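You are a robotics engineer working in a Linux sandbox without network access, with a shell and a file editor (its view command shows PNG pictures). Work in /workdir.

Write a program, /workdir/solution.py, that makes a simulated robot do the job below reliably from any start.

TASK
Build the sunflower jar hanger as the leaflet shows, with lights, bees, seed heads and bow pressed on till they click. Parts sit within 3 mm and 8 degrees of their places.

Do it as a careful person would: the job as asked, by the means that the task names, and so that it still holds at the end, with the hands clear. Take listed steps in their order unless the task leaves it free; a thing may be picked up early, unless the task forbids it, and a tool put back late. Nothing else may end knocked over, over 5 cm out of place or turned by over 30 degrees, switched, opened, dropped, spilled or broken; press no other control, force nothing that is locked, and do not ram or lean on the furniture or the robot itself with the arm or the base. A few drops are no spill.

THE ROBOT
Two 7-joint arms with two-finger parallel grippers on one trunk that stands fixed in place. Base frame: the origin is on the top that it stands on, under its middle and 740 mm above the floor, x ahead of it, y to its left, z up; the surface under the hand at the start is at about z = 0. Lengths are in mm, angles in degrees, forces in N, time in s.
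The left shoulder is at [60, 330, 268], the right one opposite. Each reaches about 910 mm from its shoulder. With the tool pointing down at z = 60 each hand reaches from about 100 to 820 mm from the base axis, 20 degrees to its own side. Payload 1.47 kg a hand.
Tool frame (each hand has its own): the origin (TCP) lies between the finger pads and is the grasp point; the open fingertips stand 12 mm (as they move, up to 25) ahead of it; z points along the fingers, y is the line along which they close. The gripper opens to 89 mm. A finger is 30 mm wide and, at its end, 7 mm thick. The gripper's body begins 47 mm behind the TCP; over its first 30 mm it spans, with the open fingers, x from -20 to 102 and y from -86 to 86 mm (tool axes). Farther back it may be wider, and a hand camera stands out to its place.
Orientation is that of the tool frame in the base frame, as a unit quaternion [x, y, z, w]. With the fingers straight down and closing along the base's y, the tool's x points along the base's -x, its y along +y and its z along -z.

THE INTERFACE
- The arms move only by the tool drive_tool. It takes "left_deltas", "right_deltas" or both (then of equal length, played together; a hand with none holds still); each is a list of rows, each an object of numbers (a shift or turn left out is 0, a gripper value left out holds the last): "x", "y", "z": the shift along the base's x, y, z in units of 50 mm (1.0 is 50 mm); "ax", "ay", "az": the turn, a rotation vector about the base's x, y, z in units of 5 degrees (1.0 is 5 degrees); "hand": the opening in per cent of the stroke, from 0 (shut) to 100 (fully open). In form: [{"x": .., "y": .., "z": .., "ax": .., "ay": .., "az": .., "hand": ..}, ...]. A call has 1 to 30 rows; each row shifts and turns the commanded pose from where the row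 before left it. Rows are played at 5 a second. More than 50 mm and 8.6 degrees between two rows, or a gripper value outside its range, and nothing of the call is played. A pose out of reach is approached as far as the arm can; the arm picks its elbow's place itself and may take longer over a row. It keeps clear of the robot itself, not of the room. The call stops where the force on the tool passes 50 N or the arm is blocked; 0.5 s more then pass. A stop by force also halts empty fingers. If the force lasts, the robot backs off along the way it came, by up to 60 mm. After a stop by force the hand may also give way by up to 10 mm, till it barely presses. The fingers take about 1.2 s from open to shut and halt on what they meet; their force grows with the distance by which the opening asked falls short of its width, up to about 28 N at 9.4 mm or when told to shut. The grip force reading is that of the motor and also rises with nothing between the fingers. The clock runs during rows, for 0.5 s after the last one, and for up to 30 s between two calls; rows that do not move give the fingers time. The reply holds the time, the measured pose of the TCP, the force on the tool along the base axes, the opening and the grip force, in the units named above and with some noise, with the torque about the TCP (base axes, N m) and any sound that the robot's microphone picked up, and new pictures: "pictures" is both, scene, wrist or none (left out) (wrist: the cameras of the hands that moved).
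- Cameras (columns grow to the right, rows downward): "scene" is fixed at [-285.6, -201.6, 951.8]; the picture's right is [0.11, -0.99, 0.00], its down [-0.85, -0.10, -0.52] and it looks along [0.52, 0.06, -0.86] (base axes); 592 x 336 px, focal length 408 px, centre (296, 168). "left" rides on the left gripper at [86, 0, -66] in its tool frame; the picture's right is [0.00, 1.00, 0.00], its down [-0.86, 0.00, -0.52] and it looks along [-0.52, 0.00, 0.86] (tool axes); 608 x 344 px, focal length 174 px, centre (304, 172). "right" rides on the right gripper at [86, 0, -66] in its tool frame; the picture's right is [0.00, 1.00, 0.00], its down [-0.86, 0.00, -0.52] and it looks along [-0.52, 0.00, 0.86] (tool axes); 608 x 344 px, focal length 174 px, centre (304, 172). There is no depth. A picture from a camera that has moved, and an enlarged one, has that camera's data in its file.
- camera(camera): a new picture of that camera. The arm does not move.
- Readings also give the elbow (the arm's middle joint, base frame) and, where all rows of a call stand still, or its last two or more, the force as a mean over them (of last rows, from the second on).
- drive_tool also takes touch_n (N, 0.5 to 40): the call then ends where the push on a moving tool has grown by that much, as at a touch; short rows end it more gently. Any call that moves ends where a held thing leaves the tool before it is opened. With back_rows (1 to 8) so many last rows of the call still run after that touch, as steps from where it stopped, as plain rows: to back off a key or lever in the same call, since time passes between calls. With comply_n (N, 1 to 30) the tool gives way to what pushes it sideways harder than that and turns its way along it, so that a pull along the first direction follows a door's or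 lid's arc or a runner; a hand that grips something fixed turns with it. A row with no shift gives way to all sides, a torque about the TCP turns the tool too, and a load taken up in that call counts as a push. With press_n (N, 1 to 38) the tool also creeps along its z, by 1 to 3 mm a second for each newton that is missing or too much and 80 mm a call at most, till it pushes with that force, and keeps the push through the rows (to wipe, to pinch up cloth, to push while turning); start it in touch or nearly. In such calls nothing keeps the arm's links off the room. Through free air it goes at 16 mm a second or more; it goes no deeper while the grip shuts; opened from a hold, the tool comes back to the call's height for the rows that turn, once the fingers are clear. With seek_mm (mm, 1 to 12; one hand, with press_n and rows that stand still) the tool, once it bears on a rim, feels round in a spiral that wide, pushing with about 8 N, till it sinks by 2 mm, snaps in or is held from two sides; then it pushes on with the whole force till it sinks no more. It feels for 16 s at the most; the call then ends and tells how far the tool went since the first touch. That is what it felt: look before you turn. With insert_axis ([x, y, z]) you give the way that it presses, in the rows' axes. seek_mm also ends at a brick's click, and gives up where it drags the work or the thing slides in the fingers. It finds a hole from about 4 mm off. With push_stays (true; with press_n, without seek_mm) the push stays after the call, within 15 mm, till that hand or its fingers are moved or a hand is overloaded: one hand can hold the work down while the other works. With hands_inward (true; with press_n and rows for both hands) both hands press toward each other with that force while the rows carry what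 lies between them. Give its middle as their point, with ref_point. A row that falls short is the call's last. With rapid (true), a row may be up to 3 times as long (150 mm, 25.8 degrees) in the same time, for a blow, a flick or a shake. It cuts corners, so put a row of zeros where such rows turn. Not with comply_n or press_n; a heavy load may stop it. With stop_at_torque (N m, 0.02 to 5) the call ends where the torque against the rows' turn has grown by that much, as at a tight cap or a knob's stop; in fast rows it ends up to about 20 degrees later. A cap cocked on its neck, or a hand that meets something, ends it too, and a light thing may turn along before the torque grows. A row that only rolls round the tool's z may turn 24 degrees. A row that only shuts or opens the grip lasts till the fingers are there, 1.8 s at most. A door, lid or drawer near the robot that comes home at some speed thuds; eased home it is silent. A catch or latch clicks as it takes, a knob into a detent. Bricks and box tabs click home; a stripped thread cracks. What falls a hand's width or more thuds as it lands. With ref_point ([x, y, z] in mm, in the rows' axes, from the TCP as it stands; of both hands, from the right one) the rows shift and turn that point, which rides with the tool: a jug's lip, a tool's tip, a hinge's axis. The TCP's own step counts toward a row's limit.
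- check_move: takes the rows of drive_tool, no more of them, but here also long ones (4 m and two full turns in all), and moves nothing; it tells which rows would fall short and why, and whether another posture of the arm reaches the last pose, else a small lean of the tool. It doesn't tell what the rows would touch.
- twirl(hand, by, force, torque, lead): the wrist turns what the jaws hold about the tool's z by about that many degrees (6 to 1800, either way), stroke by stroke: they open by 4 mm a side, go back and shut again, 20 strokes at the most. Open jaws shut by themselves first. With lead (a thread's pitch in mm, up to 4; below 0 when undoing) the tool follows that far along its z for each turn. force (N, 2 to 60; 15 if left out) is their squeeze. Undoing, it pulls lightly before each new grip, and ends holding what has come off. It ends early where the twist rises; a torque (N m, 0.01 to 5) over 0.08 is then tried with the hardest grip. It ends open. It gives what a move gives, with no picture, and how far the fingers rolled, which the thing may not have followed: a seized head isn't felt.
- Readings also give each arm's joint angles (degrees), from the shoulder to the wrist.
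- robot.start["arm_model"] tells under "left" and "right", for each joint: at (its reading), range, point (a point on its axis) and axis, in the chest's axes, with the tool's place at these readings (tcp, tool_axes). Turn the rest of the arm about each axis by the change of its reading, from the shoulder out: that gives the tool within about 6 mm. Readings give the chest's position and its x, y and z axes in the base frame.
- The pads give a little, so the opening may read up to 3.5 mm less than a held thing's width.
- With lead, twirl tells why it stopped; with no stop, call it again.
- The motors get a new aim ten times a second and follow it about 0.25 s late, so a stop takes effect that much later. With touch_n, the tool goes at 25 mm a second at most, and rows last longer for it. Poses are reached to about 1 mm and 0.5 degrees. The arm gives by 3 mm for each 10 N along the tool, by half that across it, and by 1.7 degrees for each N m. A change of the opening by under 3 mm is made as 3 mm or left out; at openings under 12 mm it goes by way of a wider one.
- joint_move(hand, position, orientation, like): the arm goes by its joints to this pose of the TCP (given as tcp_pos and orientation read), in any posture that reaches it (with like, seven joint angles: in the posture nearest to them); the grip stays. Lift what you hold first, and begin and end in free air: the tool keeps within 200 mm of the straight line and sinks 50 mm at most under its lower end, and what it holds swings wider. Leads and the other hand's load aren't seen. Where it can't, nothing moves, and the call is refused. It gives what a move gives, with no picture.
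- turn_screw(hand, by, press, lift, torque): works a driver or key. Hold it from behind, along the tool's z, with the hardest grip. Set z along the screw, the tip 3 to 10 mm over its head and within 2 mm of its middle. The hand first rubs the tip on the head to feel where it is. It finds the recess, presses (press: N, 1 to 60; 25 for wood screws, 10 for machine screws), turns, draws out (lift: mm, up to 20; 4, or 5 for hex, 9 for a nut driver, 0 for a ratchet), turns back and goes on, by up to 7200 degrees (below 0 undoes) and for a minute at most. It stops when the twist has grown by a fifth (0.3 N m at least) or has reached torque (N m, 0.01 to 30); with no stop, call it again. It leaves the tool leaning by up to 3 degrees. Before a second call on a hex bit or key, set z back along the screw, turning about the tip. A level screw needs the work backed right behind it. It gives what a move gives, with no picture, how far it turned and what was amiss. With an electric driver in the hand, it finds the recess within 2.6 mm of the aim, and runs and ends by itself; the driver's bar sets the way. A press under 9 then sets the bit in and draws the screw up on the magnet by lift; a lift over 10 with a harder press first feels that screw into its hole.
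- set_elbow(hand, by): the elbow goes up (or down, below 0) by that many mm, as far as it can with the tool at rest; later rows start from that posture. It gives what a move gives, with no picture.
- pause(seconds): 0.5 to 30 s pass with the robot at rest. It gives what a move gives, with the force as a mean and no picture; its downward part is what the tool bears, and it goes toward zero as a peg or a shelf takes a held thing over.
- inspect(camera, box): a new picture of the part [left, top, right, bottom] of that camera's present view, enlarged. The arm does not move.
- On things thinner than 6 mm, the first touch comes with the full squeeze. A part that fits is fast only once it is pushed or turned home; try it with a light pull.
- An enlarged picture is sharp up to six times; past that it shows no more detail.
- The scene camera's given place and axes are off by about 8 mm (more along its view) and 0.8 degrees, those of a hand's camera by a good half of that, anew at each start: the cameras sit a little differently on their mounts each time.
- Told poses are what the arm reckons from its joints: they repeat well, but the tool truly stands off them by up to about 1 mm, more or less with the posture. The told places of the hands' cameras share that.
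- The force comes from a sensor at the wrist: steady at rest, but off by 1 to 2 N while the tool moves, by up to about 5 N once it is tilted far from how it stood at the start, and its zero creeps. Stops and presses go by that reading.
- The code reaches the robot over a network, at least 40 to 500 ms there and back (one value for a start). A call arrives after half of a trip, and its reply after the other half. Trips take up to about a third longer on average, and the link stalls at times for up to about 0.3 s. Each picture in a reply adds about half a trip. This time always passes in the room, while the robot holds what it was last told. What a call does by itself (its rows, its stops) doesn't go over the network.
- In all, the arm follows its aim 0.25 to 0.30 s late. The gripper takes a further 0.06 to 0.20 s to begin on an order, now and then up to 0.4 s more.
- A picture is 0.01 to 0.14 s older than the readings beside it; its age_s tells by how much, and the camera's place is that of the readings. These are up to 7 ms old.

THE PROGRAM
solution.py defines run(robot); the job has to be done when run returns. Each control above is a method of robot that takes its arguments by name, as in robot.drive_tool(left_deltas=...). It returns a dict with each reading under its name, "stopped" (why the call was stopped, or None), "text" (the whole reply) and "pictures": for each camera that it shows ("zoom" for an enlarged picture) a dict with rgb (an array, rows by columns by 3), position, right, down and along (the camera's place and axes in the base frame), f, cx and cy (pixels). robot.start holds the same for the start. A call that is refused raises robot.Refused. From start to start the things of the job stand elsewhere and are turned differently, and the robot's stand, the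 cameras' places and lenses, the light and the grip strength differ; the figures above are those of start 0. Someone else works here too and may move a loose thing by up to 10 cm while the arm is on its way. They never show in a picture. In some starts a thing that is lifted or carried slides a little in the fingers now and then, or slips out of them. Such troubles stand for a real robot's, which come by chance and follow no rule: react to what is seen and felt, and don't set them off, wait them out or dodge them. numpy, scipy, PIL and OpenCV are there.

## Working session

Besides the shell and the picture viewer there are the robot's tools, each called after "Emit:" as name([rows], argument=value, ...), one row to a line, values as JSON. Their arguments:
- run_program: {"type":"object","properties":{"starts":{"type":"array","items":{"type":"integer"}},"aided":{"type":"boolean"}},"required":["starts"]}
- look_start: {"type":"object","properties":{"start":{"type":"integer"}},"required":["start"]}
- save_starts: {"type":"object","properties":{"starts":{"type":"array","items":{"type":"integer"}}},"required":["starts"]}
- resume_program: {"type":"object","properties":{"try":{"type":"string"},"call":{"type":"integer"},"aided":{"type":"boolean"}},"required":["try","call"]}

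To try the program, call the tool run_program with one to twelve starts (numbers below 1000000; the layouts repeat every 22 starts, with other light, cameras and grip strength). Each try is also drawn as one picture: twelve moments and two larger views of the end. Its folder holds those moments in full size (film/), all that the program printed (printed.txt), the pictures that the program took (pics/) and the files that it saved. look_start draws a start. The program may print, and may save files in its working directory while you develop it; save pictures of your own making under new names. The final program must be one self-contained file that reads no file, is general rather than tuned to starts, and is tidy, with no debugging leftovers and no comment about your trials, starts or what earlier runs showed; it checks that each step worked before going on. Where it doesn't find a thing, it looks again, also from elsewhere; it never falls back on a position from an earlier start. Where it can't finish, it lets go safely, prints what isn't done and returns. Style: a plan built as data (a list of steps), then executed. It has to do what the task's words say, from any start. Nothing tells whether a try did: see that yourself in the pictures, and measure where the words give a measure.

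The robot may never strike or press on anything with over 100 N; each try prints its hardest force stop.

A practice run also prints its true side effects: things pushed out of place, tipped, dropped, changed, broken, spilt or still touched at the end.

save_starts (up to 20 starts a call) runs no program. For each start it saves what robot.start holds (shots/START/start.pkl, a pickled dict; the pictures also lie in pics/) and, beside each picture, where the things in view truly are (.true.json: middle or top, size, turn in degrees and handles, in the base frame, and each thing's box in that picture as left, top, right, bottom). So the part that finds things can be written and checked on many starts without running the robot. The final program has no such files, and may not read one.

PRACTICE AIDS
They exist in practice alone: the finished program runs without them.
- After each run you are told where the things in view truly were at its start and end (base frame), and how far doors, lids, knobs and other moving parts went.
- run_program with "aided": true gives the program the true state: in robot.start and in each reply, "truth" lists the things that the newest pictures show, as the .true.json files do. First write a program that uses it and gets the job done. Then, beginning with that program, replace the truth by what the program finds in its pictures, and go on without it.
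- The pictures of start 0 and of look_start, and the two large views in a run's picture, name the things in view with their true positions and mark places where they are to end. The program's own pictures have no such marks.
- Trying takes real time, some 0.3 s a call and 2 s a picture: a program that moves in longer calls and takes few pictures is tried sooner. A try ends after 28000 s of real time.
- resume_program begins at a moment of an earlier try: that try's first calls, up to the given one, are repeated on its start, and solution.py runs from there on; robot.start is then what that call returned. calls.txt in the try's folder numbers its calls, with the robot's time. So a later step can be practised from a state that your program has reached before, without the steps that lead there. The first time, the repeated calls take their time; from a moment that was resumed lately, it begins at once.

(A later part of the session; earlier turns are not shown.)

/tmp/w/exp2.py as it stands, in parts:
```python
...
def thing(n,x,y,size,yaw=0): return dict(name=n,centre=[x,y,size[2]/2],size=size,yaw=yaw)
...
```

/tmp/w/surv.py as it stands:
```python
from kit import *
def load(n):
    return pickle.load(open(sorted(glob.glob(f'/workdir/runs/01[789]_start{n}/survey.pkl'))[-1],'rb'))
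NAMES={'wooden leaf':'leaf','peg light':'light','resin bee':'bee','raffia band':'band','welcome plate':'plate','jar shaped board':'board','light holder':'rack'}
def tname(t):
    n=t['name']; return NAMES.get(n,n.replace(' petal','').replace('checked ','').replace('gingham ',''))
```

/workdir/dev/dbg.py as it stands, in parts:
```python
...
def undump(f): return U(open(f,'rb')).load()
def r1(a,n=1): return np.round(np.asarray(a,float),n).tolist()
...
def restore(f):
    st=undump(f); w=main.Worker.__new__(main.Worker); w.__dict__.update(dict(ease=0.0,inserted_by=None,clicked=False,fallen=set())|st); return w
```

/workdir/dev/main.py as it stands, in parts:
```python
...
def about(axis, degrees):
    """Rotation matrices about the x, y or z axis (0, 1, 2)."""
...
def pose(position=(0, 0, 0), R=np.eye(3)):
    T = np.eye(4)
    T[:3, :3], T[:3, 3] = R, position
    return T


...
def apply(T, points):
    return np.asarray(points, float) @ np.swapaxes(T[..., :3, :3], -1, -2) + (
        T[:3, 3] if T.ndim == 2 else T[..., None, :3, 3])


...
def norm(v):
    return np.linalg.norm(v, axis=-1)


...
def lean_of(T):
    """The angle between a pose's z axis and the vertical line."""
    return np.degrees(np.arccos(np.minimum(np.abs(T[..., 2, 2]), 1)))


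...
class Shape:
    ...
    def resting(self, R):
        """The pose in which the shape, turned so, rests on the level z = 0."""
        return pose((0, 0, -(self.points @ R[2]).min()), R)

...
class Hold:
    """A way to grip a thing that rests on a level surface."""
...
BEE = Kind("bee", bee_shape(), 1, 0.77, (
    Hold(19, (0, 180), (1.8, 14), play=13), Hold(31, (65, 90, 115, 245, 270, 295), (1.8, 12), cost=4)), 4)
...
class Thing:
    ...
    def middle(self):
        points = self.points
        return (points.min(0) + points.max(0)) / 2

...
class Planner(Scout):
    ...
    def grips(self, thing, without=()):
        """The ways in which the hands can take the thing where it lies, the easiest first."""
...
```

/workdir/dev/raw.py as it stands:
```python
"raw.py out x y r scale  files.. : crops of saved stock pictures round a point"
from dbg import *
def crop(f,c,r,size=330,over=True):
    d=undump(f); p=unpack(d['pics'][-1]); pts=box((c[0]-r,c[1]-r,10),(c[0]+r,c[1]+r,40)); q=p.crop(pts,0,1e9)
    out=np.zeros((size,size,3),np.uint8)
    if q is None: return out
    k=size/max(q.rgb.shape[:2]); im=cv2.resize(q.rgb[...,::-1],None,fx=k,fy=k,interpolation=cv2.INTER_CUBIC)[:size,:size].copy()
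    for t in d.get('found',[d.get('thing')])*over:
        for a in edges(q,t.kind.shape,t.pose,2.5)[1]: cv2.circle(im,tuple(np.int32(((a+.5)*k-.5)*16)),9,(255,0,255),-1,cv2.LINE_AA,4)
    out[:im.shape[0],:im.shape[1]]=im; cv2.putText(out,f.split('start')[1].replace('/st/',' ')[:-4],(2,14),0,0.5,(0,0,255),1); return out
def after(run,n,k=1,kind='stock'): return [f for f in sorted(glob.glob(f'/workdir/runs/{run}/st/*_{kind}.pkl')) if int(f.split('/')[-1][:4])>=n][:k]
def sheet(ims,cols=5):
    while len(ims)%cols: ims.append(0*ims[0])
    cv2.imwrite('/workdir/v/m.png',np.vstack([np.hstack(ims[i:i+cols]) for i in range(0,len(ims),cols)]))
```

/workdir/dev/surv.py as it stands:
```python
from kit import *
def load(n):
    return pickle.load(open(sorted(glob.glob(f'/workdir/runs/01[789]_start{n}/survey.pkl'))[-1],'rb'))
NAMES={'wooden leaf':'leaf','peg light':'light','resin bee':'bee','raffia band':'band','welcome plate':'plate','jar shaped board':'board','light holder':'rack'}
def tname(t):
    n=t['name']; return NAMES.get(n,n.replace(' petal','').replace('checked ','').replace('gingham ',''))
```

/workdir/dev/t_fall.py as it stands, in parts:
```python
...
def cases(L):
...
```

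```bash
cd /workdir/runs; awk -F'[][ ]' '$2+0>=112 && $2+0<=245' 035_start11/trace.txt | cut -c1-220 | grep -v "board q\|  in True"| head -34; ls 035_start11/film
```

```text
[115 133s]   stock [303.0, -237.0] 260 cpu2 found ['band@[259.9, -25.1, 5.5] y84.7 l0.0 T[260.0, -26.0, 6.0] y-96.0 tilt0 z[0.0, 11.0]', 'leaf@[440.0, -180.5, 4.5] y107.2 l0.0 T[440.0, -181.0, 5.0] y-73.0 tilt0 z[0.0, 9.
[115 133s]   SLID [17.3, 10.0, 0.0] board@[303.2, -237.2, 26.6] y-88.6 l0.1 T[302.0, -229.0, 27.0] y-89.0 tilt0 z[0.0, 53.0]
[115 133s] STEP leaf 1 real 166
[115 133s]  plan leaf 1 cpu0 leaf@[440.0, -180.5, 4.5] y107.2 l0.0 left c1.8 tilt0 open 38 ease 0.0  
[121 143s]   stock [440.0, -180.0] 84.7000000211197 cpu1 found ['leaf@[440.7, -180.7, 4.5] y106.9 l0.0 T[440.0, -181.0, 5.0] y-73.0 tilt0 z[0.0, 9.0]'] unk 0 known 16
[128 155s] PRINT INJECT: leaf lift tilt 0 at [439.0, -202.0, 86.0]
[128 155s] PRINT leaf 1: injected
[128 155s] TROUBLE Dropped injected
[146 170s]   stock [410.0, -210.0] 444.0 cpu14 found ['band[261.0, -28.0]', 'large orange ring[76.0, -464.0]', 'small orange ring[398.0, -626.0]', 'leaf[300.0, -618.0]', 'leaf[234.0, -517.0]', 'leaf[454.0, -188.0]', 'bro
[146 170s]  plan leaf 1 cpu0 leaf@[299.6, -618.2, 4.5] y110.9 l0.0 right c1.9 tilt0 open 38 ease 0.0  
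[152 194s]   stock [300.0, -618.0] 84.7000000211197 cpu2 found ['leaf@[298.2, -617.6, 4.5] y110.5 l0.0 T[298.0, -616.0, 5.0] y-70.0 tilt0 z[0.0, 9.0]'] unk 0 known 16
[158 205s]   picked w 26.0
[163 210s]   held q0.92 n 1 moved [0.0, 0.4, 0.2, 0.6, 0.2, -0.1] w 26.0 leaf@[367.7, -304.2, 37.8] y111.6 l0.7 T[367.0, -303.0, 38.0] y-69.0 tilt0 z[33.0, 42.0]
[167 216s]   lower F 4 left 0.3 off [0.0, -0.2] F [0.3, 0.4, 0.3]
[170 217s]   sits leaf 1 True q0.93 rel [0.1, -0.0, 0.5, -0.3, -0.0, 0.2] leaf@[368.1, -305.2, 16.6] y111.6 l0.3 T[367.0, -304.0, 17.0] y-69.0 tilt0 z[12.0, 21.0]
[177 223s]   CHECK leaf 1 True q0.91 rel [0.3, -0.0, 0.6, 0.5, -0.1, 0.2] leaf@[368.2, -305.6, 16.8] y-68.4 l0.5 T[368.0, -304.0, 17.0] y-69.0 tilt0 z[12.0, 21.0]
[177 223s] STEP leaf 2 real 255
[177 223s]  plan leaf 2 cpu0 leaf@[234.5, -516.7, 4.5] y75.6 l0.0 right c3.0 tilt0 open 38 ease 0.0  
[183 230s]   stock [234.0, -517.0] 84.7000000211197 cpu2 found ['leaf@[233.2, -516.6, 4.5] y75.5 l0.0 T[233.0, -515.0, 5.0] y75.0 tilt0 z[0.0, 9.0]'] unk 0 known 15
[189 241s]   picked w 26.0
[194 246s]   held q0.93 n 1 moved [-0.6, 0.6, 0.0, 0.3, 0.2, 0.1] w 26.0 leaf@[327.0, -362.6, 37.1] y153.3 l0.2 T[326.0, -362.0, 37.0] y153.0 tilt0 z[32.0, 41.0]
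[198 252s]   lower F 4 left -0.0 off [-0.1, -0.2] F [0.2, 0.5, 0.0]
[201 253s]   sits leaf 2 True q0.91 rel [-0.0, 0.4, 0.5, -0.3, 0.1, -0.1] leaf@[327.3, -362.4, 16.8] y153.3 l0.3 T[327.0, -361.0, 17.0] y153.0 tilt0 z[12.0, 21.0]
[208 259s]   CHECK leaf 2 True q0.92 rel [0.5, -0.4, 0.9, 0.5, -0.3, 0.2] leaf@[327.9, -362.5, 17.0] y-26.4 l0.5 T[327.0, -361.0, 17.0] y154.0 tilt0 z[12.0, 21.0]
[208 259s] STEP leaf 3 real 282
[208 259s]  plan leaf 3 cpu0 leaf@[454.4, -188.4, 4.5] y78.0 l0.0 left c5.8 tilt14 open 38 ease 0.0  
[218 274s]   stock [454.0, -188.0] 84.7000000211197 cpu2 found ['leaf@[454.1, -187.4, 4.5] y77.8 l0.0 T[454.0, -188.0, 5.0] y-103.0 tilt0 z[0.0, 9.0]'] unk 0 known 14
[224 284s]   picked w 26.0
[230 293s]   held q1.01 n 1 moved [0.4, -0.2, -0.2, 0.1, -0.0, 0.5] w 26.0 leaf@[246.6, -273.7, 36.9] y-74.0 l0.4 T[246.0, -274.0, 37.0] y106.0 tilt0 z[32.0, 41.0]
[234 299s]   lower F 4 left 0.3 off [-0.2, -0.8] F [-0.2, 0.3, 0.4]
[237 300s]   sits leaf 3 True q0.95 rel [0.6, 0.2, 0.3, 0.2, 0.1, 0.2] leaf@[245.8, -272.5, 16.7] y-73.5 l0.2 T[245.0, -273.0, 17.0] y106.0 tilt0 z[12.0, 21.0]
[244 306s]   CHECK leaf 3 True q0.93 rel [0.8, 0.0, 0.5, 0.6, 0.0, 0.2] leaf@[245.9, -272.7, 16.8] y-73.4 l0.6 T[245.0, -273.0, 17.0] y106.0 tilt0 z[12.0, 21.0]
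[244 306s] STEP welcome plate real 318
[244 306s]  plan welcome plate cpu0 plate@[223.1, 50.8, 4.5] y-111.9 l0.0 left c1.9 tilt0 open 66 ease 0.0  
00_0s.png
01_50s.png
02_128s.png
03_222s.png
04_357s.png
05_569s.png
06_928s.png
07_1143s.png
08_1407s.png
09_1731s.png
10_2165s.png
11_2533s.png
```

```bash
cd /workdir/dev; python3 - <<'EOF'
from raw import *
import re
run='035_start11'
last=None
for f in sorted(glob.glob(f'/workdir/runs/{run}/st/*.pkl')):
    if f.endswith(('state.pkl','trouble.pkl')): continue
    d=undump(f)
    L=[(t['centre'],t['yaw'],t['tilt']) for t in d['truth'] if 'leaf' in t['name'] and 'centre' in t and abs(t['centre'][0]-325)<20 and t['centre'][1]<-325]
    B=[(t['centre'],t['yaw']) for t in d['truth'] if 'board' in t['name'] and 'centre' in t]
    if L and (L,B)!=last and int(f.split('/')[-1][:4])>200:
        if last is None or norm(np.array(L[0][0])-last[0][0][0])>1.8 or (B and last[1] and norm(np.array(B[0][0])-last[1][0][0])>1.8): print(f.split('/')[-1],L,B); last=(L,B)
EOF
awk -F'[][ ]' '$2+0>=1244 && $2+0<=1475' ../runs/035_start11/trace.txt | cut -c1-200 | grep -v "board q\|  in True"| head -44
```

```text
0201_sits.pkl [([327.0, -361.0, 17.0], 153.0, 0)] [([302.0, -229.0, 27.0], -89.0)]
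0460_sits.pkl [([325.0, -362.0, 16.0], 154.0, 0)] [([300.0, -230.0, 26.0], -89.0)]
1045_sits.pkl [([328.0, -366.0, 17.0], 154.0, 0)] [([301.0, -233.0, 27.0], -88.0)]
1419_held.pkl [([330.0, -331.0, 21.0], 136.0, 158)] [([289.0, -241.0, 27.0], -92.0)]
1611_sits.pkl [([333.0, -333.0, 21.0], 132.0, 160)] [([294.0, -240.0, 27.0], -92.0)]
1654_board.pkl [([333.0, -331.0, 21.0], 132.0, 160)] [([294.0, -239.0, 27.0], -92.0)]
[1244 1788s]   CHECK large orange ring True q0.95 rel [-0.4, 0.6, 0.7, 0.2, 0.1, 0.5] large orange ring@[338.6, -242.8, 28.0] y-87.3 l0.3 T[338.0, -243.0, 28.0] y118.0 tilt0 z[22.0, 34.0]
[1244 1788s] STEP small orange ring real 2087
[1244 1788s]  plan small orange ring cpu0 small orange ring@[398.0, -622.7, 6.0] y-0.5 l0.0 right c3.5 tilt14 open 36 ease 0.0  
[1251 1796s]   stock [398.0, -623.0] 90.7 cpu4 found ['small orange ring@[396.8, -624.8, 6.0] y-0.6 l0.0 T[396.0, -624.0, 6.0] y-104.0 tilt0 z[0.0, 12.0]'] unk 0 known 10
[1257 1810s]   picked w 23.7
[1260 1814s] PRINT INJECT: small orange ring seat tilt 0 at [283.0, -355.0, 95.0]
[1260 1814s] PRINT small orange ring: injected
[1260 1814s] TROUBLE Dropped injected
[1275 1822s]   stock [290.0, -360.0] 444.0 cpu15 found ['small orange ring[280.0, -348.0]ASLANT', 'small yellow ring[505.0, -604.0]', 'brown seed head[308.0, -475.0]', 'plate[247.0, -163.0]', 'bee[261
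[1275 1822s]  plan small orange ring cpu0 small orange ring@[280.1, -347.9, 40.0] y34.5 l50.0 right c4.8 tilt24 open 36 ease 0.0  
[1281 1845s]   stock [280.0, -348.0] 90.7 cpu5 found ['small orange ring@[279.8, -347.5, 40.0] y17.4 l50.2 T[282.0, -350.0, 43.0] y-75.0 tilt50 z[6.0, 80.0]', 'bee@[230.6, -380.0, 19.3] y-88.0 l0.0 ']
[1288 1861s]   picked w 24.1
[1293 1866s]   held q1.01 n 1 moved [0.2, 0.3, 0.5, -0.6, 0.2, -0.5] w 24.1 small orange ring@[273.3, -334.6, 70.3] y-61.3 l0.6 T[273.0, -334.0, 71.0] y-164.0 tilt0 z[65.0, 77.0]
[1297 1875s]   lower F 4 left -0.1 off [0.2, -0.1] F [1.5, -1.2, 0.3]
[1300 1876s]   sits small orange ring True q0.91 rel [0.2, 0.4, 0.1, 0.3, 0.1, -0.4] small orange ring@[273.7, -334.1, 27.8] y-62.7 l0.3 T[273.0, -334.0, 28.0] y-166.0 tilt0 z[22.0, 34.0]
[1307 1882s]   CHECK small orange ring True q0.96 rel [0.1, 0.1, 0.4, 0.3, 0.0, -0.5] small orange ring@[274.0, -334.3, 28.1] y-88.4 l0.3 T[273.0, -334.0, 28.0] y-166.0 tilt0 z[22.0, 34.0]
[1307 1882s] STEP large yellow ring real 2219
[1307 1882s]  plan large yellow ring cpu0 large yellow ring@[149.4, -662.7, 6.0] y12.7 l0.0 right c1.5 tilt0 open 36 ease 0.0  
[1313 1889s]   stock [149.0, -663.0] 94.7 cpu2 found ['large yellow ring@[147.0, -665.2, 6.0] y12.7 l0.0 T[147.0, -663.0, 6.0] y-167.0 tilt0 z[0.0, 12.0]'] unk 0 known 9
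[1319 1901s]   picked w 23.7
[1322 1905s] PRINT INJECT: large yellow ring seat tilt 0 at [316.0, -262.0, 121.0]
[1322 1905s] PRINT large yellow ring: injected
[1322 1905s] TROUBLE Dropped injected
[1342 1913s]   stock [320.0, -270.0] 444.0 cpu24 found ['rack[333.0, 104.0]', 'small yellow ring[506.0, -605.0]', 'brown seed head[308.0, -475.0]', 'bow[427.0, 42.0]', 'plate[247.0, -164.0]', 'bee[262
[1342 1913s]  plan large yellow ring cpu0 None
[1357 1943s]   stock [441.0, -780.0] 444.0 cpu5 found ['red seed head@[274.3, -737.3, 6.0] y-1.9 l0.0 '] unk 0 known 8
[1357 1943s]  plan large yellow ring cpu0 None
[1372 1955s]   stock [-9.0, -691.0] 444.0 cpu10 found [] unk 18603 known 8
[1372 1955s]  plan large yellow ring cpu0 None
[1387 1971s]   stock [170.0, -540.0] 444.0 cpu20 found ['red seed head[275.0, -737.0]', 'brown seed head[307.0, -474.0]', 'bee[230.0, -381.0]'] unk 275 known 8
[1387 1971s]  plan large yellow ring cpu0 None
[1402 1997s]   stock [320.0, -270.0] 444.0 cpu18 found ['large yellow ring[304.0, -291.0]ASLANT', 'small yellow ring[506.0, -604.0]', 'brown seed head[308.0, -475.0]', 'bow[426.0, 42.0]', 'plate[247.0
[1402 1997s]  plan large yellow ring cpu0 large yellow ring@[303.7, -291.4, 25.3] y-27.1 l11.8 right c3.1 tilt2 open 36 ease 0.0  
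[1408 2024s]   stock [304.0, -291.0] 94.7 cpu5 found ['large yellow ring@[302.6, -291.7, 24.0] y-52.3 l11.6 T[302.0, -291.0, 26.0] y-52.0 tilt12 z[10.0, 42.0]'] unk 0 known 9
[1414 2038s]   picked w 23.7
[1419 2043s]   held q1.00 n 13 moved [-5.3, 0.2, -0.3, 0.7, -28.1, -2.1] w 23.7 large yellow ring@[338.8, -239.5, 65.3] y2.5 l28.4 T[338.0, -241.0, 69.0] y-20.0 tilt28 z[42.0, 96.0]
[1420 2043s] PRINT large yellow ring: the large yellow ring or the board has shifted
[1420 2043s] TROUBLE Trouble the large yellow ring or the board has shifted
[1426 2051s]   held q1.02 n 1 moved [-0.1, 0.0, 0.1, 0.1, -0.3, -0.0] w 23.7 large yellow ring@[325.1, -253.0, 70.5] y-1.7 l0.5 T[325.0, -253.0, 70.0] y-28.0 tilt0 z[64.0, 77.0]
[1430 2058s]   lower F 4 left 0.5 off [0.5, 0.3] F [0.5, -2.2, 1.1]
[1433 2059s]   sits large yellow ring True q0.94 rel [0.3, 0.4, 0.5, -0.1, 0.1, -0.2] large yellow ring@[325.6, -252.8, 40.3] y-1.6 l0.1 T[325.0, -252.0, 40.0] y-28.0 tilt0 z[34.0, 46.0]
[1440 2064s]   CHECK large yellow ring True q0.90 rel [-0.2, 0.3, 0.8, 0.2, 0.0, -0.2] large yellow ring@[325.6, -252.7, 40.7] y-78.8 l0.3 T[325.0, -252.0, 40.0] y-27.0 tilt0 z[34.0, 46.0]
[1440 2064s] STEP small yellow ring real 2538
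[1440 2064s]  plan small yellow ring cpu0 small yellow ring@[505.8, -604.4, 6.0] y19.0 l0.0 right c4.8 tilt0 open 36 ease 0.0  
```

```bash
cd /workdir/dev; cat > t_rescue.py <<'EOF'
from dbg import *
def last(run): return sorted(glob.glob(f'/workdir/runs/{run}/st/*_trouble.pkl'))[-1]
def any_holds(thing):
    rest=thing.kind.shape.resting(thing.pose[:3,:3]); pts=apply(rest,thing.kind.shape.points); mid=(pts.min(0)+pts.max(0))/2
    spans={yaw:np.ptp(pts@about(2,yaw)[:,1]) for yaw in range(0,180,15)}
    return [Hold(s,(y,y+180),(1.8,2*mid[2]),mid[:2],(0,25,-25,45,55,-45,-64),rest,s-min(spans.values()),13) for y,s in spans.items() if s<70]
if __name__=='__main__':
  for run in ('035_start6','035_start20','035_start18'):
    w=restore(last(run)); th=[t for t in w.things if t.kind is BEE]
    print(run,[(r1(t.middle),r1(np.degrees(np.arccos(t.pose[2,2])))) for t in th])
    for t in th:
        old=BEE.holds
        for w.ease in (0,1,1.3):
            BEE.holds=tuple(any_holds(t)); t0=time.time(); ways=w.grips(t); BEE.holds=old
            print('  ease',w.ease,len(ways),len(w.grips(t)),'%.1fs'%(time.time()-t0),[(x.hand,r1(x.cost),r1(lean_of(t.pose@x.tool)),r1(x.hold.width)) for x in ways[:3]])
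EOF
python3 t_rescue.py; python3 - <<'EOF'
from raw import *
ims=[crop(f,(60,-19),90,500,False) for f in after('035_start20',438,1)]+[crop(f,(149,365),90,500,False) for f in after('035_start18',620,1)]+[crop(f,(621,35),90,500,False) for f in after('035_start6',451,1)]
sheet(ims,3)
EOF
```

```text
035_start6 [([622.4, 34.9, 7.3], 0.0)]
  ease 0 0 0 0.5s []
  ease 1 0 0 1.0s []
  ease 1.3 0 0 0.9s []
035_start20 [([58.9, -20.9, 9.6], 131.3)]
  ease 0 0 0 0.6s []
  ease 1 0 0 1.1s []
  ease 1.3 0 0 1.1s []
035_start18 [([147.5, 363.0, 4.9], 91.1)]
  ease 0 0 0 0.5s []
  ease 1 0 0 1.0s []
  ease 1.3 0 0 1.0s []
```

View /workdir/v/m.png

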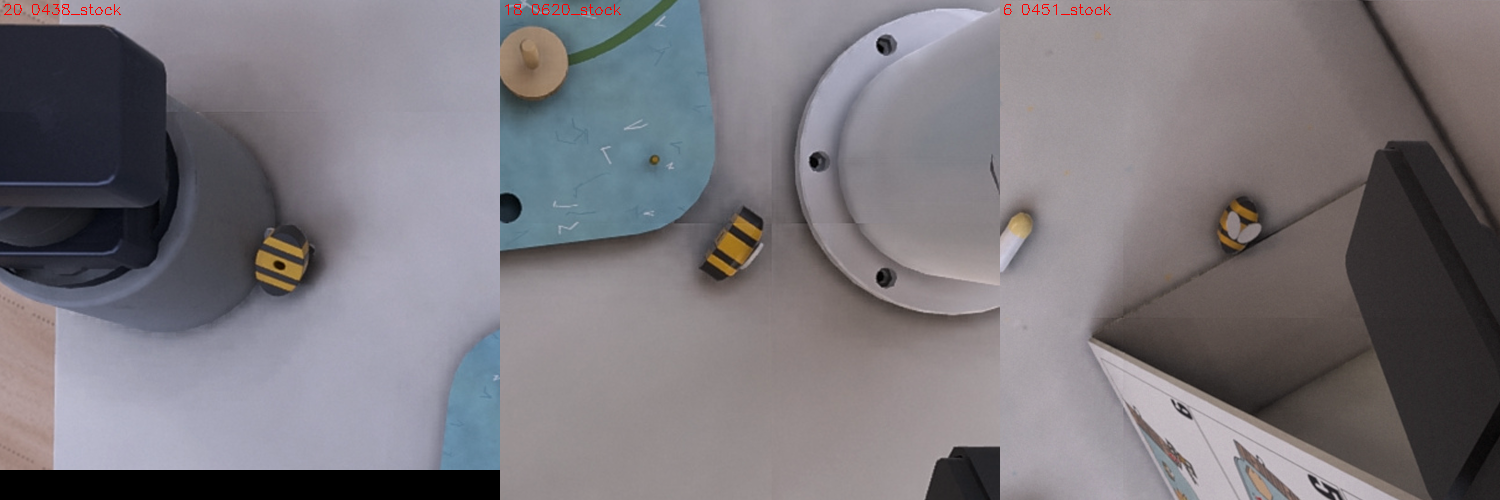

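```bash
cd /workdir/dev; cat > t_slips.py <<'EOF'
from dbg import *
import re,collections
runs=sys.argv[1:] or ['*']; n=0; picks=0
for tr in sorted(sum((glob.glob(f'/workdir/runs/{r}_start*/trace.txt') for r in runs),[])):
    L=open(tr).read().split('\n'); picks+=sum('picked' in l for l in L); d=tr[:-9]
    for i,l in enumerate(L):
        if 'TROUBLE' in l and ('slipped' in l or 'no longer in' in l):
            c=int(l[1:].split()[0]); f=d+f'st/{c:04d}_trouble.pkl'
            try: st=undump(f)
            except Exception as e: print(d[14:],c,'?'); continue
            h=st['held']; p=np.array(st['reading'][h.hand+'_tcp_pos']); name=h.thing.kind.name; best=None
            known=[t.middle for t in st['things'] if t.kind.name==name]
            for g in sorted(glob.glob(d+'st/*_stock.pkl')):
                k=int(g.split('/')[-1][:4])
                if c<k<c+400:
                    try: T=undump(g)['truth']
                    except Exception: continue
                    for t in T:
                        if 'centre' in t and tname(t)==name and all(norm(np.array(t['centre'])-m)>12 for m in known) and (best is None) and norm(np.array(t['centre'][:2])-p[:2])<400 and not(t['tilt']<2 and t['centre'][2]>15 and name in('bee','light','leaf')): best=t
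                if best: break
            print(d[14:-1],c,name,'tcp',r1(p,0),'from pick %.0f'%norm(h.thing.middle[:2]-p[:2]),best and ('moved %.0f z%.0f tilt%s'%(norm(np.array(best['centre'][:2])-p[:2]),best['centre'][2],best['tilt'])))
print('picks',picks)
EOF
python3 t_slips.py 2>&1 | tail -50
```

```text
021_start5 1160 light tcp [440.0, -335.0, 63.0] from pick 475 None
Traceback (most recent call last):
  File "/workdir/dev/t_slips.py", line 11, in <module>
    h=st['held']; p=np.array(st['reading'][h.hand+'_tcp_pos']); name=h.thing.kind.name; best=None
                                           ^^^^^^
AttributeError: 'NoneType' object has no attribute 'hand'
```

```bash
cd /workdir/dev; sed -i "s/            h=st\['held'\]; p=/            if st['held'] is None: continue\n            h=st['held']; p=/" t_slips.py; python3 t_slips.py 2>&1 | tail -50
```

```text
021_start5 1160 light tcp [440.0, -335.0, 63.0] from pick 475 None
024_start5 470 light tcp [501.0, 118.0, 87.0] from pick 50 moved 326 z6 tilt89
024_start5 490 light tcp [501.0, 118.0, 87.0] from pick 153 moved 46 z6 tilt89
024_start5 1086 bow tcp [584.0, 293.0, 91.0] from pick 7 None
024_start5 1111 bow tcp [579.0, 289.0, 92.0] from pick 7 None
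024_start5 1140 bow tcp [572.0, 282.0, 80.0] from pick 8 None
024_start5 1169 bow tcp [574.0, 282.0, 72.0] from pick 7 None
024_start5 1200 bow tcp [577.0, 280.0, 85.0] from pick 7 None
026_start10 960 bee tcp [457.0, -62.0, 92.0] from pick 5 moved 329 z7 tilt0
026_start18 256 light tcp [110.0, 618.0, 88.0] from pick 147 moved 9 z6 tilt89
026_start2 1215 bow tcp [381.0, -55.0, 74.0] from pick 255 None
026_start3 593 light tcp [328.0, 169.0, 139.0] from pick 0 moved 294 z66 tilt89
031_start1 257 plate tcp [405.0, 39.0, 87.0] from pick 128 moved 33 z5 tilt0
031_start1 777 light tcp [494.0, 185.0, 73.0] from pick 12 moved 133 z6 tilt89
031_start10 284 band tcp [250.0, 37.0, 86.0] from pick 0 moved 3 z6 tilt0
031_start10 346 bee tcp [326.0, -133.0, 72.0] from pick 356 moved 172 z7 tilt180
031_start10 376 bee tcp [452.0, -2.0, 87.0] from pick 1 moved 30 z7 tilt180
031_start18 121 leaf tcp [268.0, 198.0, 66.0] from pick 265 moved 178 z5 tilt0
031_start2 152 leaf tcp [310.0, -530.0, 87.0] from pick 0 moved 2 z5 tilt0
031_start21 543 light tcp [202.0, -72.0, 87.0] from pick 59 moved 101 z6 tilt89
031_start21 1041 bow tcp [408.0, -84.0, 81.0] from pick 254 None
033_start10 941 light tcp [188.0, 56.0, 90.0] from pick 11 moved 30 z6 tilt89
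033_start10 976 light tcp [460.0, -29.0, 62.0] from pick 34 moved 63 z6 tilt89
033_start12 568 light tcp [468.0, 175.0, 74.0] from pick 65 moved 81 z6 tilt89
035_start18 274 leaf tcp [256.0, 150.0, 109.0] from pick 128 moved 19 z5 tilt180
035_start5 150 leaf tcp [486.0, -610.0, 86.0] from pick 1 moved 345 z5 tilt0
035_start5 620 bee tcp [245.0, 48.0, 87.0] from pick 272 moved 184 z7 tilt180
035_start5 904 light tcp [498.0, 142.0, 82.0] from pick 130 moved 51 z6 tilt89
picks 1191
```

```bash
cd /workdir/dev; cat t_fall.py | cut -c1-300; cat t_stock.py | cut -c1-300; grep -h "stock.*'light@.* l[2-5][0-9]\." ../runs/035_start{3,5,16}/trace.txt | cut -c1-170 | head -12
```

```text
from t_stock import *
import raw
def redo(f,names):
    d,top=remap(f); top.fallen=[k for k in LOOSE_KINDS if any(n in k.name for n in names)]; t0=time.time(); main.STAT.clear(); main.QS.clear()
    found,unk=top.things(d['others']); return d,top,[t for t in found if t.kind in top.fallen],time.time()-t0
def show(top,ths,f,c=None,r=50):
    c=ths[0].middle if ths else c; r=max(ths[0].kind.shape.radius*1.4,25) if ths else r
    q=top.picture.crop(box((c[0]-r,c[1]-r,c[2]-10),(c[0]+r,c[1]+r,c[2]+10)),0,1e9); size=260; out=np.zeros((size,size,3),np.uint8)
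    if q is None: return out
    k=size/max(q.rgb.shape[:2]); im=cv2.resize(q.rgb[...,::-1],None,fx=k,fy=k,interpolation=cv2.INTER_CUBIC)[:size,:size].copy()
    for t in ths:
        for a in edges(q,t.kind.shape,t.pose,2.5)[1]: cv2.circle(im,tuple(np.int32(((a+.5)*k-.5)*16)),8,(255,0,255),-1,cv2.LINE_AA,4)
    out[:im.shape[0],:im.shape[1]]=im; cv2.putText(out,f.split('start')[1].replace('/st/',' ')[:-10]+(' %.0f'%np.degrees(np.arccos(ths[0].pose[2,2])) if ths else ''),(2,14),0,0.5,(0,0,255),1); return out
def cases(L):
    ims=[]
    for run,n,k,name,c in L:
        for f in raw.after(run,n,k):
            d,top,th,dt=redo(f,[name]); th=[t for t in th if c is None or norm(t.middle[:2]-c)<60]
            tr=[(t['centre'],t['tilt']) for t in d['truth'] if name in tname(t) and 'centre' in t and (c is None or norm(np.array(t['centre'][:2])-c)<60)]
            print(f[14:-10],'%.0fs'%dt,[(r1(t.middle,0),round(np.degrees(np.arccos(np.clip(t.pose[2,2],-1,1))))) for t in th],'T',tr[:1],[q for q in main.QS if any(name[:8] in a[0] for a in q)][:1],flush=True)
            if th or c is not None: ims.append(show(top,th,f,None if c is None else (*c,25)))
    raw.sheet(ims,7)
if __name__=='__main__':
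    cases([('033_start17',3629,2,'small yellow',(336,-344)),('033_start12',1025,2,'small yellow',None),('033_start17',1030,5,'large orange',(360,-215)),('033_start19',1421,5,'small orange',(278,-321)),
    ('033_start18',1093,3,'red',(275,260)),('033_start18',1210,4,'brown',(289,280)),('033_start7',1117,4,'large orange',(374,-228)),('033_start12',1192,3,'red',None)])
from dbg import *
def remap(f):
    d=undump(f); p=unpack(d['pics'][0]); m,r=d['middle'],d['radius']
    w=restore(sorted(glob.glob(os.path.dirname(f)+'/*_state.pkl'))[0]); slant=1.25 if r>200 else 2
    def oi(points):
        rays=points-p.camera[:3,3]; return w.on_table(points)&(norm(rays[...,:2])<-slant*rays[...,2])&(norm(points[...,:2]-m[:2])<r)
    area=level(np.mgrid[-r:r:25j,-r:r:25j].reshape(2,-1).T+m[:2],6); area=area[oi(area)&p.shows(p.project(area))]
    return d,Map(p,area[:,:2].min(0)-r/12,area[:,:2].max(0)+r/12,1.0,oi)
def ds(t): return f'{t.kind.name}{r1(t.middle,0)}'+('' if t.lies_level else ' ASLANT %.0f'%np.degrees(np.arccos(t.rest[2,:3]@t.pose[2,:3])))
if __name__=='__main__':
  ims=[]; T=0;N=0
  for f in sorted(sum((glob.glob(f'/workdir/runs/{a}/st/*_stock.pkl') for a in sys.argv[2:]),[])):
    d,top=remap(f); t0=time.time(); found,unk=top.things(d['others']); T+=time.time()-t0; N+=1
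    new=[t for t in found if not any(o.kind.name==t.kind.name and norm(o.middle-t.middle)<4 for o in d['found'])]; gone=[t for t in d['found'] if not any(o.kind.name==t.kind.name and norm(o.middle-t.middle)<4 for o in found)]
    if new or gone:
        print(f[14:-10],int(d['radius']),'new',[ds(t) for t in new],'gone',[ds(t) for t in gone],flush=True)
        for t in new:
            im=overlay(top.picture,[t],2,14); im=cv2.resize(im,None,fx=230/max(im.shape),fy=230/max(im.shape)); cv2.putText(im,f[23:-10].replace('/st','')+t.kind.name[:10],(2,12),0,0.45,(0,0,255),1); ims.append(im)
  print(N,'%.0fs'%T)
  if ims: cv2.imwrite(f'/workdir/v/{sys.argv[1]}.png',mont(ims[:48],8))
[676 916s]   stock [655.0, -295.0] 61.55 cpu1 found ['light@[656.9, -289.7, 18.5] y-57.8 l32.4 T[654.0, -296.0, 17.0] y129.0 tilt0 z[0.0, 35.0]'] unk 0 known 13
[682 924s]   stock [657.0, -290.0] 61.55 cpu1 found ['light@[658.1, -289.8, 17.8] y-7.1 l33.6 T[654.0, -296.0, 17.0] y129.0 tilt0 z[0.0, 35.0]'] unk 0 known 13
[832 1145s]   stock [106.0, -123.0] 61.55 cpu1 found ['light@[112.2, -128.5, 15.2] y-111.8 l33.5 T[106.0, -124.0, 17.0] y-135.0 tilt0 z[0.0, 35.0]'] unk 0 known 13
[838 1152s]   stock [112.0, -128.0] 61.55 cpu1 found ['light@[112.1, -128.6, 16.4] y-116.2 l36.6 T[106.0, -124.0, 17.0] y-135.0 tilt0 z[0.0, 35.0]'] unk 0 known 13
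[948 1444s]   stock [516.0, 139.0] 61.55 cpu1 found ['light@[520.9, 133.1, 16.7] y-141.3 l32.6 T[516.0, 138.0, 17.0] y74.0 tilt0 z[0.0, 35.0]'] unk 0 known 12
[1018 1560s]   stock [186.0, 109.0] 61.55 cpu1 found ['light@[191.0, 110.6, 19.1] y-77.7 l34.0 T[185.0, 109.0, 17.0] y-15.0 tilt0 z[0.0, 35.0]'] unk 0 known 12
[1024 1568s]   stock [191.0, 111.0] 61.55 cpu1 found ['light@[191.0, 112.0, 19.4] y-45.4 l39.0 T[185.0, 109.0, 17.0] y-15.0 tilt0 z[0.0, 35.0]'] unk 0 known 12
[1098 1684s]   stock [216.0, 109.0] 61.55 cpu1 found ['light@[222.0, 111.3, 18.5] y-45.6 l34.2 T[216.0, 110.0, 17.0] y7.0 tilt0 z[0.0, 35.0]'] unk 0 known 12
[1104 1692s]   stock [222.0, 111.0] 61.55 cpu1 found ['light@[221.6, 113.8, 20.2] y-36.6 l45.7 T[216.0, 110.0, 17.0] y7.0 tilt0 z[0.0, 35.0]'] unk 0 known 12
[1165 1791s]   stock [186.0, 109.0] 61.55 cpu1 found ['light@[191.3, 112.0, 18.9] y-59.5 l35.0 T[186.0, 109.0, 17.0] y164.0 tilt0 z[0.0, 35.0]'] unk 0 known 12
[1171 1799s]   stock [191.0, 112.0] 61.55 cpu1 found ['light@[191.6, 111.2, 19.9] y-42.7 l40.0 T[186.0, 109.0, 17.0] y164.0 tilt0 z[0.0, 35.0]'] unk 0 known 12
[1309 2033s]   stock [276.0, 49.0] 61.55 cpu1 found ['light@[276.7, 41.1, 16.5] y175.2 l33.6 T[275.0, 49.0, 17.0] y-165.0 tilt0 z[0.0, 35.0]'] unk 0 known 12
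```

```bash
cd /workdir/dev; python3 - <<'EOF'
from t_fall import *
cases([('035_start3',676,2,'light',(655,-295)),('035_start3',832,2,'light',(106,-123)),('035_start5',948,1,'light',(516,139)),('035_start5',1018,2,'light',(186,109))])
EOF
```

```text
035_start3/st/0676 1s [([657.0, -289.0, 18.0], 33)] T [([654.0, -296.0, 17.0], 0)] [[('light', 33, np.float64(0.99)), ('light', 0, np.float64(0.88)), ('light', 32, np.float64(0.98))]]
035_start3/st/0682 1s [([658.0, -290.0, 19.0], 35)] T [([654.0, -296.0, 17.0], 0)] [[('light', 35, np.float64(0.99)), ('light', 0, np.float64(0.87)), ('light', 34, np.float64(0.9))]]
035_start3/st/0832 1s [([112.0, -128.0, 14.0], 28)] T [([106.0, -124.0, 17.0], 0)] [[('light', 28, np.float64(1.01)), ('light', 0, np.float64(0.8)), ('light', 32, np.float64(0.63))]]
035_start3/st/0838 1s [([112.0, -127.0, 17.0], 36)] T [([106.0, -124.0, 17.0], 0)] [[('light', 36, np.float64(1.0)), ('light', 0, np.float64(0.81)), ('light', 37, np.float64(0.84))]]
035_start5/st/0948 1s [([520.0, 132.0, 16.0], 33)] T [([516.0, 138.0, 17.0], 0)] [[('light', 33, np.float64(0.98)), ('light', 0, np.float64(0.89)), ('light', 35, np.float64(0.95))]]
035_start5/st/1018 1s [([191.0, 111.0, 19.0], 35)] T [([185.0, 109.0, 17.0], 0)] [[('light', 35, np.float64(0.88)), ('light', 0, np.float64(0.78)), ('light', 36, np.float64(0.85))]]
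035_start5/st/1024 1s [([191.0, 112.0, 20.0], 39)] T [([185.0, 109.0, 17.0], 0)] [[('light', 39, np.float64(0.86)), ('light', 0, np.float64(0.75)), ('light', 35, np.float64(0.84))]]
```

View /workdir/v/m.png

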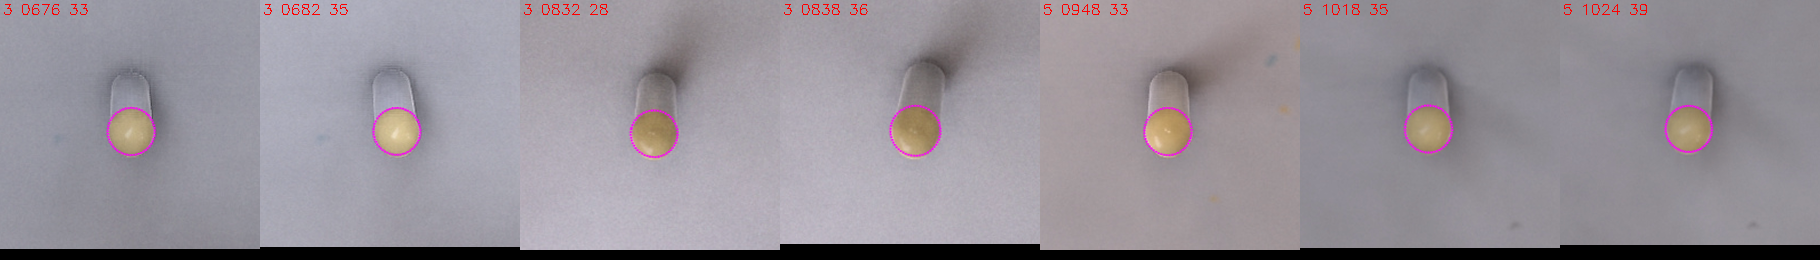

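```bash
cd /workdir/runs; awk -F'[][ ]' '$2+0>=205 && $2+0<=330' 035_start5/trace.txt | cut -c1-210 | grep -v "board q\|  in True\|PRINT leaf"| head -24; echo;  awk -F'[][ ]' '$2+0>=229 && $2+0<=345' 035_start18/trace.txt | cut -c1-210 | grep -v "board q\|  in True\|PRINT leaf"| head -26
```

```text
[210 292s]   stock [140.0, -207.0] 84.7000000211197 cpu2 found ['leaf@[140.0, -206.9, 4.5] y-174.1 l0.0 T[140.0, -206.0, 5.0] y6.0 tilt0 z[0.0, 9.0]'] unk 0 known 12
[216 304s]   picked w 26.0
[220 313s] PRINT INJECT: leaf seat tilt 0 at [400.0, -335.0, 100.0]
[220 313s] TROUBLE Dropped injected
[240 332s]   stock [396.0, -341.0] 444.0 cpu11 found ['band[437.0, 27.0]', 'large orange ring[257.0, -553.0]', 'small yellow ring[431.0, -441.0]', 'leaf[141.0, -674.0]', 'red seed head[399.0, -534.0]', 'leaf[36
[240 332s]  plan leaf 2 cpu0 leaf@[368.1, -354.6, 16.2] y151.9 l0.0 right c2.2 tilt0 open 38 ease 0.0  
[246 354s]   stock [368.0, -355.0] 84.7000000211197 cpu2 found ['leaf@[368.0, -354.3, 16.2] y152.1 l0.0 T[368.0, -353.0, 17.0] y152.0 tilt180 z[12.0, 21.0]'] unk 0 known 13
[246 354s] TROUBLE Trouble the leaf isn't where it was
[246 354s]  plan leaf 2 cpu0 leaf@[368.0, -354.3, 16.2] y152.1 l0.0 right c8.9 tilt36 open 38 ease 0.0  -> [145.0, -181.0]
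[252 365s]   stock [368.0, -354.0] 84.7000000211197 cpu2 found ['leaf@[368.7, -354.1, 16.2] y152.1 l0.7 T[368.0, -353.0, 17.0] y152.0 tilt180 z[12.0, 21.0]'] unk 0 known 13
[258 376s]   picked w 26.0
[264 384s]   stock [143.0, -184.0] 120 cpu0 found [] unk 0 known 12
[266 391s]   lower F 2 left -1.5 off [0.2, -0.3] F [-1.4, -1.3, 0.7]
[285 401s]   stock [156.0, -191.0] 444.0 cpu10 found ['large orange ring[257.0, -552.0]', 'leaf[158.0, -162.0]', 'brown seed head[321.0, -452.0]', 'light[196.0, 237.0]', 'light[128.0, 30.0]'] unk 212 known 14
[285 401s]  plan leaf 2 cpu0 leaf@[158.0, -162.2, 11.5] y57.5 l1.7 left c4.8 tilt15 open 38 ease 0.0  
[296 431s]   stock [158.0, -162.0] 84.7000000211197 cpu2 found ['leaf@[158.0, -161.8, 4.5] y57.3 l0.0 T[158.0, -161.0, 5.0] y-123.0 tilt0 z[0.0, 9.0]'] unk 0 known 14
[302 443s]   picked w 26.0
[308 452s]   held q0.94 n 1 moved [0.2, 0.2, 0.0, 0.4, 0.2, 0.2] w 26.0 leaf@[383.0, -324.0, 37.4] y151.4 l0.5 T[382.0, -323.0, 37.0] y-28.0 tilt0 z[32.0, 42.0]
[312 459s]   lower F 4 left 0.2 off [0.1, -0.2] F [-0.3, 0.1, 2.5]
[315 460s]   sits leaf 2 True q0.89 rel [0.0, 0.4, 0.7, 0.1, 0.0, -0.0] leaf@[383.6, -323.1, 17.0] y151.4 l0.1 T[383.0, -322.0, 17.0] y-28.0 tilt1 z[12.0, 21.0]
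[322 467s]   CHECK leaf 2 True q0.90 rel [0.3, -0.2, 0.6, 0.5, 0.0, 0.2] leaf@[383.6, -323.1, 17.1] y-28.3 l0.4 T[383.0, -322.0, 17.0] y-28.0 tilt0 z[12.0, 21.0]
[322 467s] STEP leaf 3 real 461
[322 467s]  plan leaf 3 cpu1 leaf@[140.8, -674.2, -3.1] y-171.1 l2.5 right c11.7 tilt2 open 72 ease 0.3  -> [156.0, -101.0]

[229 280s]   CHECK leaf 2 True q0.90 rel [-0.3, -0.2, 0.6, 0.4, 0.1, -0.1] leaf@[205.8, 233.5, 17.1] y-111.2 l0.4 T[205.0, 232.0, 17.0] y-111.0 tilt0 z[12.0, 21.0]
[229 280s] STEP leaf 3 real 311
[229 280s]  plan leaf 3 cpu1 leaf@[517.9, 4.4, 8.2] y-95.4 l0.6 right c10.7 tilt14 open 72 ease 0.0  -> [247.0, -1.0]
[235 288s]   stock [518.0, 4.0] 84.7000000211197 cpu2 found ['leaf@[518.4, 3.5, 4.5] y84.6 l0.0 T[519.0, 3.0, 5.0] y-96.0 tilt0 z[0.0, 9.0]'] unk 0 known 17
[235 288s] TROUBLE Trouble there is no room for the fingers round the leaf
[235 288s]  plan leaf 3 cpu0 leaf@[518.4, 3.5, 4.5] y84.6 l0.0 right c14.0 tilt42 open 72 ease 0.0  -> [217.0, 29.0]
[243 300s]   stock [518.0, 3.0] 84.7000000211197 cpu2 found ['leaf@[518.2, 3.9, 4.5] y84.5 l0.0 T[519.0, 3.0, 5.0] y-96.0 tilt0 z[0.0, 9.0]'] unk 0 known 17
[249 312s]   picked w 60.0
[254 318s]   stock [217.0, 29.0] 120 cpu0 found [] unk 0 known 16
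[256 324s]   lower F 2 left 0.3 off [0.2, -0.1] F [0.4, -0.8, 0.7]
[259 328s]  plan leaf 3 cpu0 leaf@[216.9, 28.5, 4.5] y-60.0 l0.0 right c1.6 tilt0 open 38 ease 0.0  
[266 336s]   stock [217.0, 29.0] 84.7000000211197 cpu2 found ['leaf@[216.5, 28.8, 4.5] y120.5 l0.0 T[216.0, 28.0, 5.0] y120.0 tilt0 z[0.0, 9.0]'] unk 0 known 17
[272 348s]   picked w 26.0
[274 352s] TROUBLE Dropped the part slipped out of the fingers
[290 360s]   stock [246.0, 149.0] 444.0 cpu13 found ['band[314.0, 431.0]', 'large orange ring[378.0, 64.0]', 'large yellow ring[427.0, -57.0]', 'plate[211.0, 507.0]', 'red seed head[87.0, -135.0]', 'leaf[266.0,
[290 360s]  plan leaf 3 cpu0 leaf@[265.6, 133.5, 4.5] y140.3 l0.0 right c8.7 tilt36 open 38 ease 0.0  -> [165.0, 28.0]
[296 383s]   stock [266.0, 134.0] 84.7000000211197 cpu2 found ['leaf@[265.9, 133.1, 4.4] y-39.8 l0.5 T[265.0, 133.0, 5.0] y140.0 tilt180 z[0.0, 9.0]'] unk 0 known 17
[302 395s]   picked w 26.0
[308 403s]   stock [160.0, 28.0] 120 cpu0 found [] unk 0 known 16
[310 409s]   lower F 2 left -2.3 off [-0.3, 0.0] F [0.3, -0.7, 0.1]
[329 418s]   stock [157.0, 28.0] 444.0 cpu9 found ['large orange ring[378.0, 64.0]', 'small orange ring[319.0, -255.0]', 'red seed head[87.0, -135.0]', 'leaf[186.0, 30.0]', 'brown seed head[387.0, -160.0]'] unk
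[329 418s]  plan leaf 3 cpu0 leaf@[186.0, 29.8, 8.1] y176.3 l1.5 right c1.9 tilt2 open 38 ease 0.0  
[335 436s]   stock [186.0, 30.0] 84.7000000211197 cpu2 found ['leaf@[186.3, 29.7, 4.5] y-3.4 l0.0 T[186.0, 29.0, 5.0] y177.0 tilt0 z[0.0, 9.0]'] unk 0 known 17
[341 448s]   picked w 26.0
```

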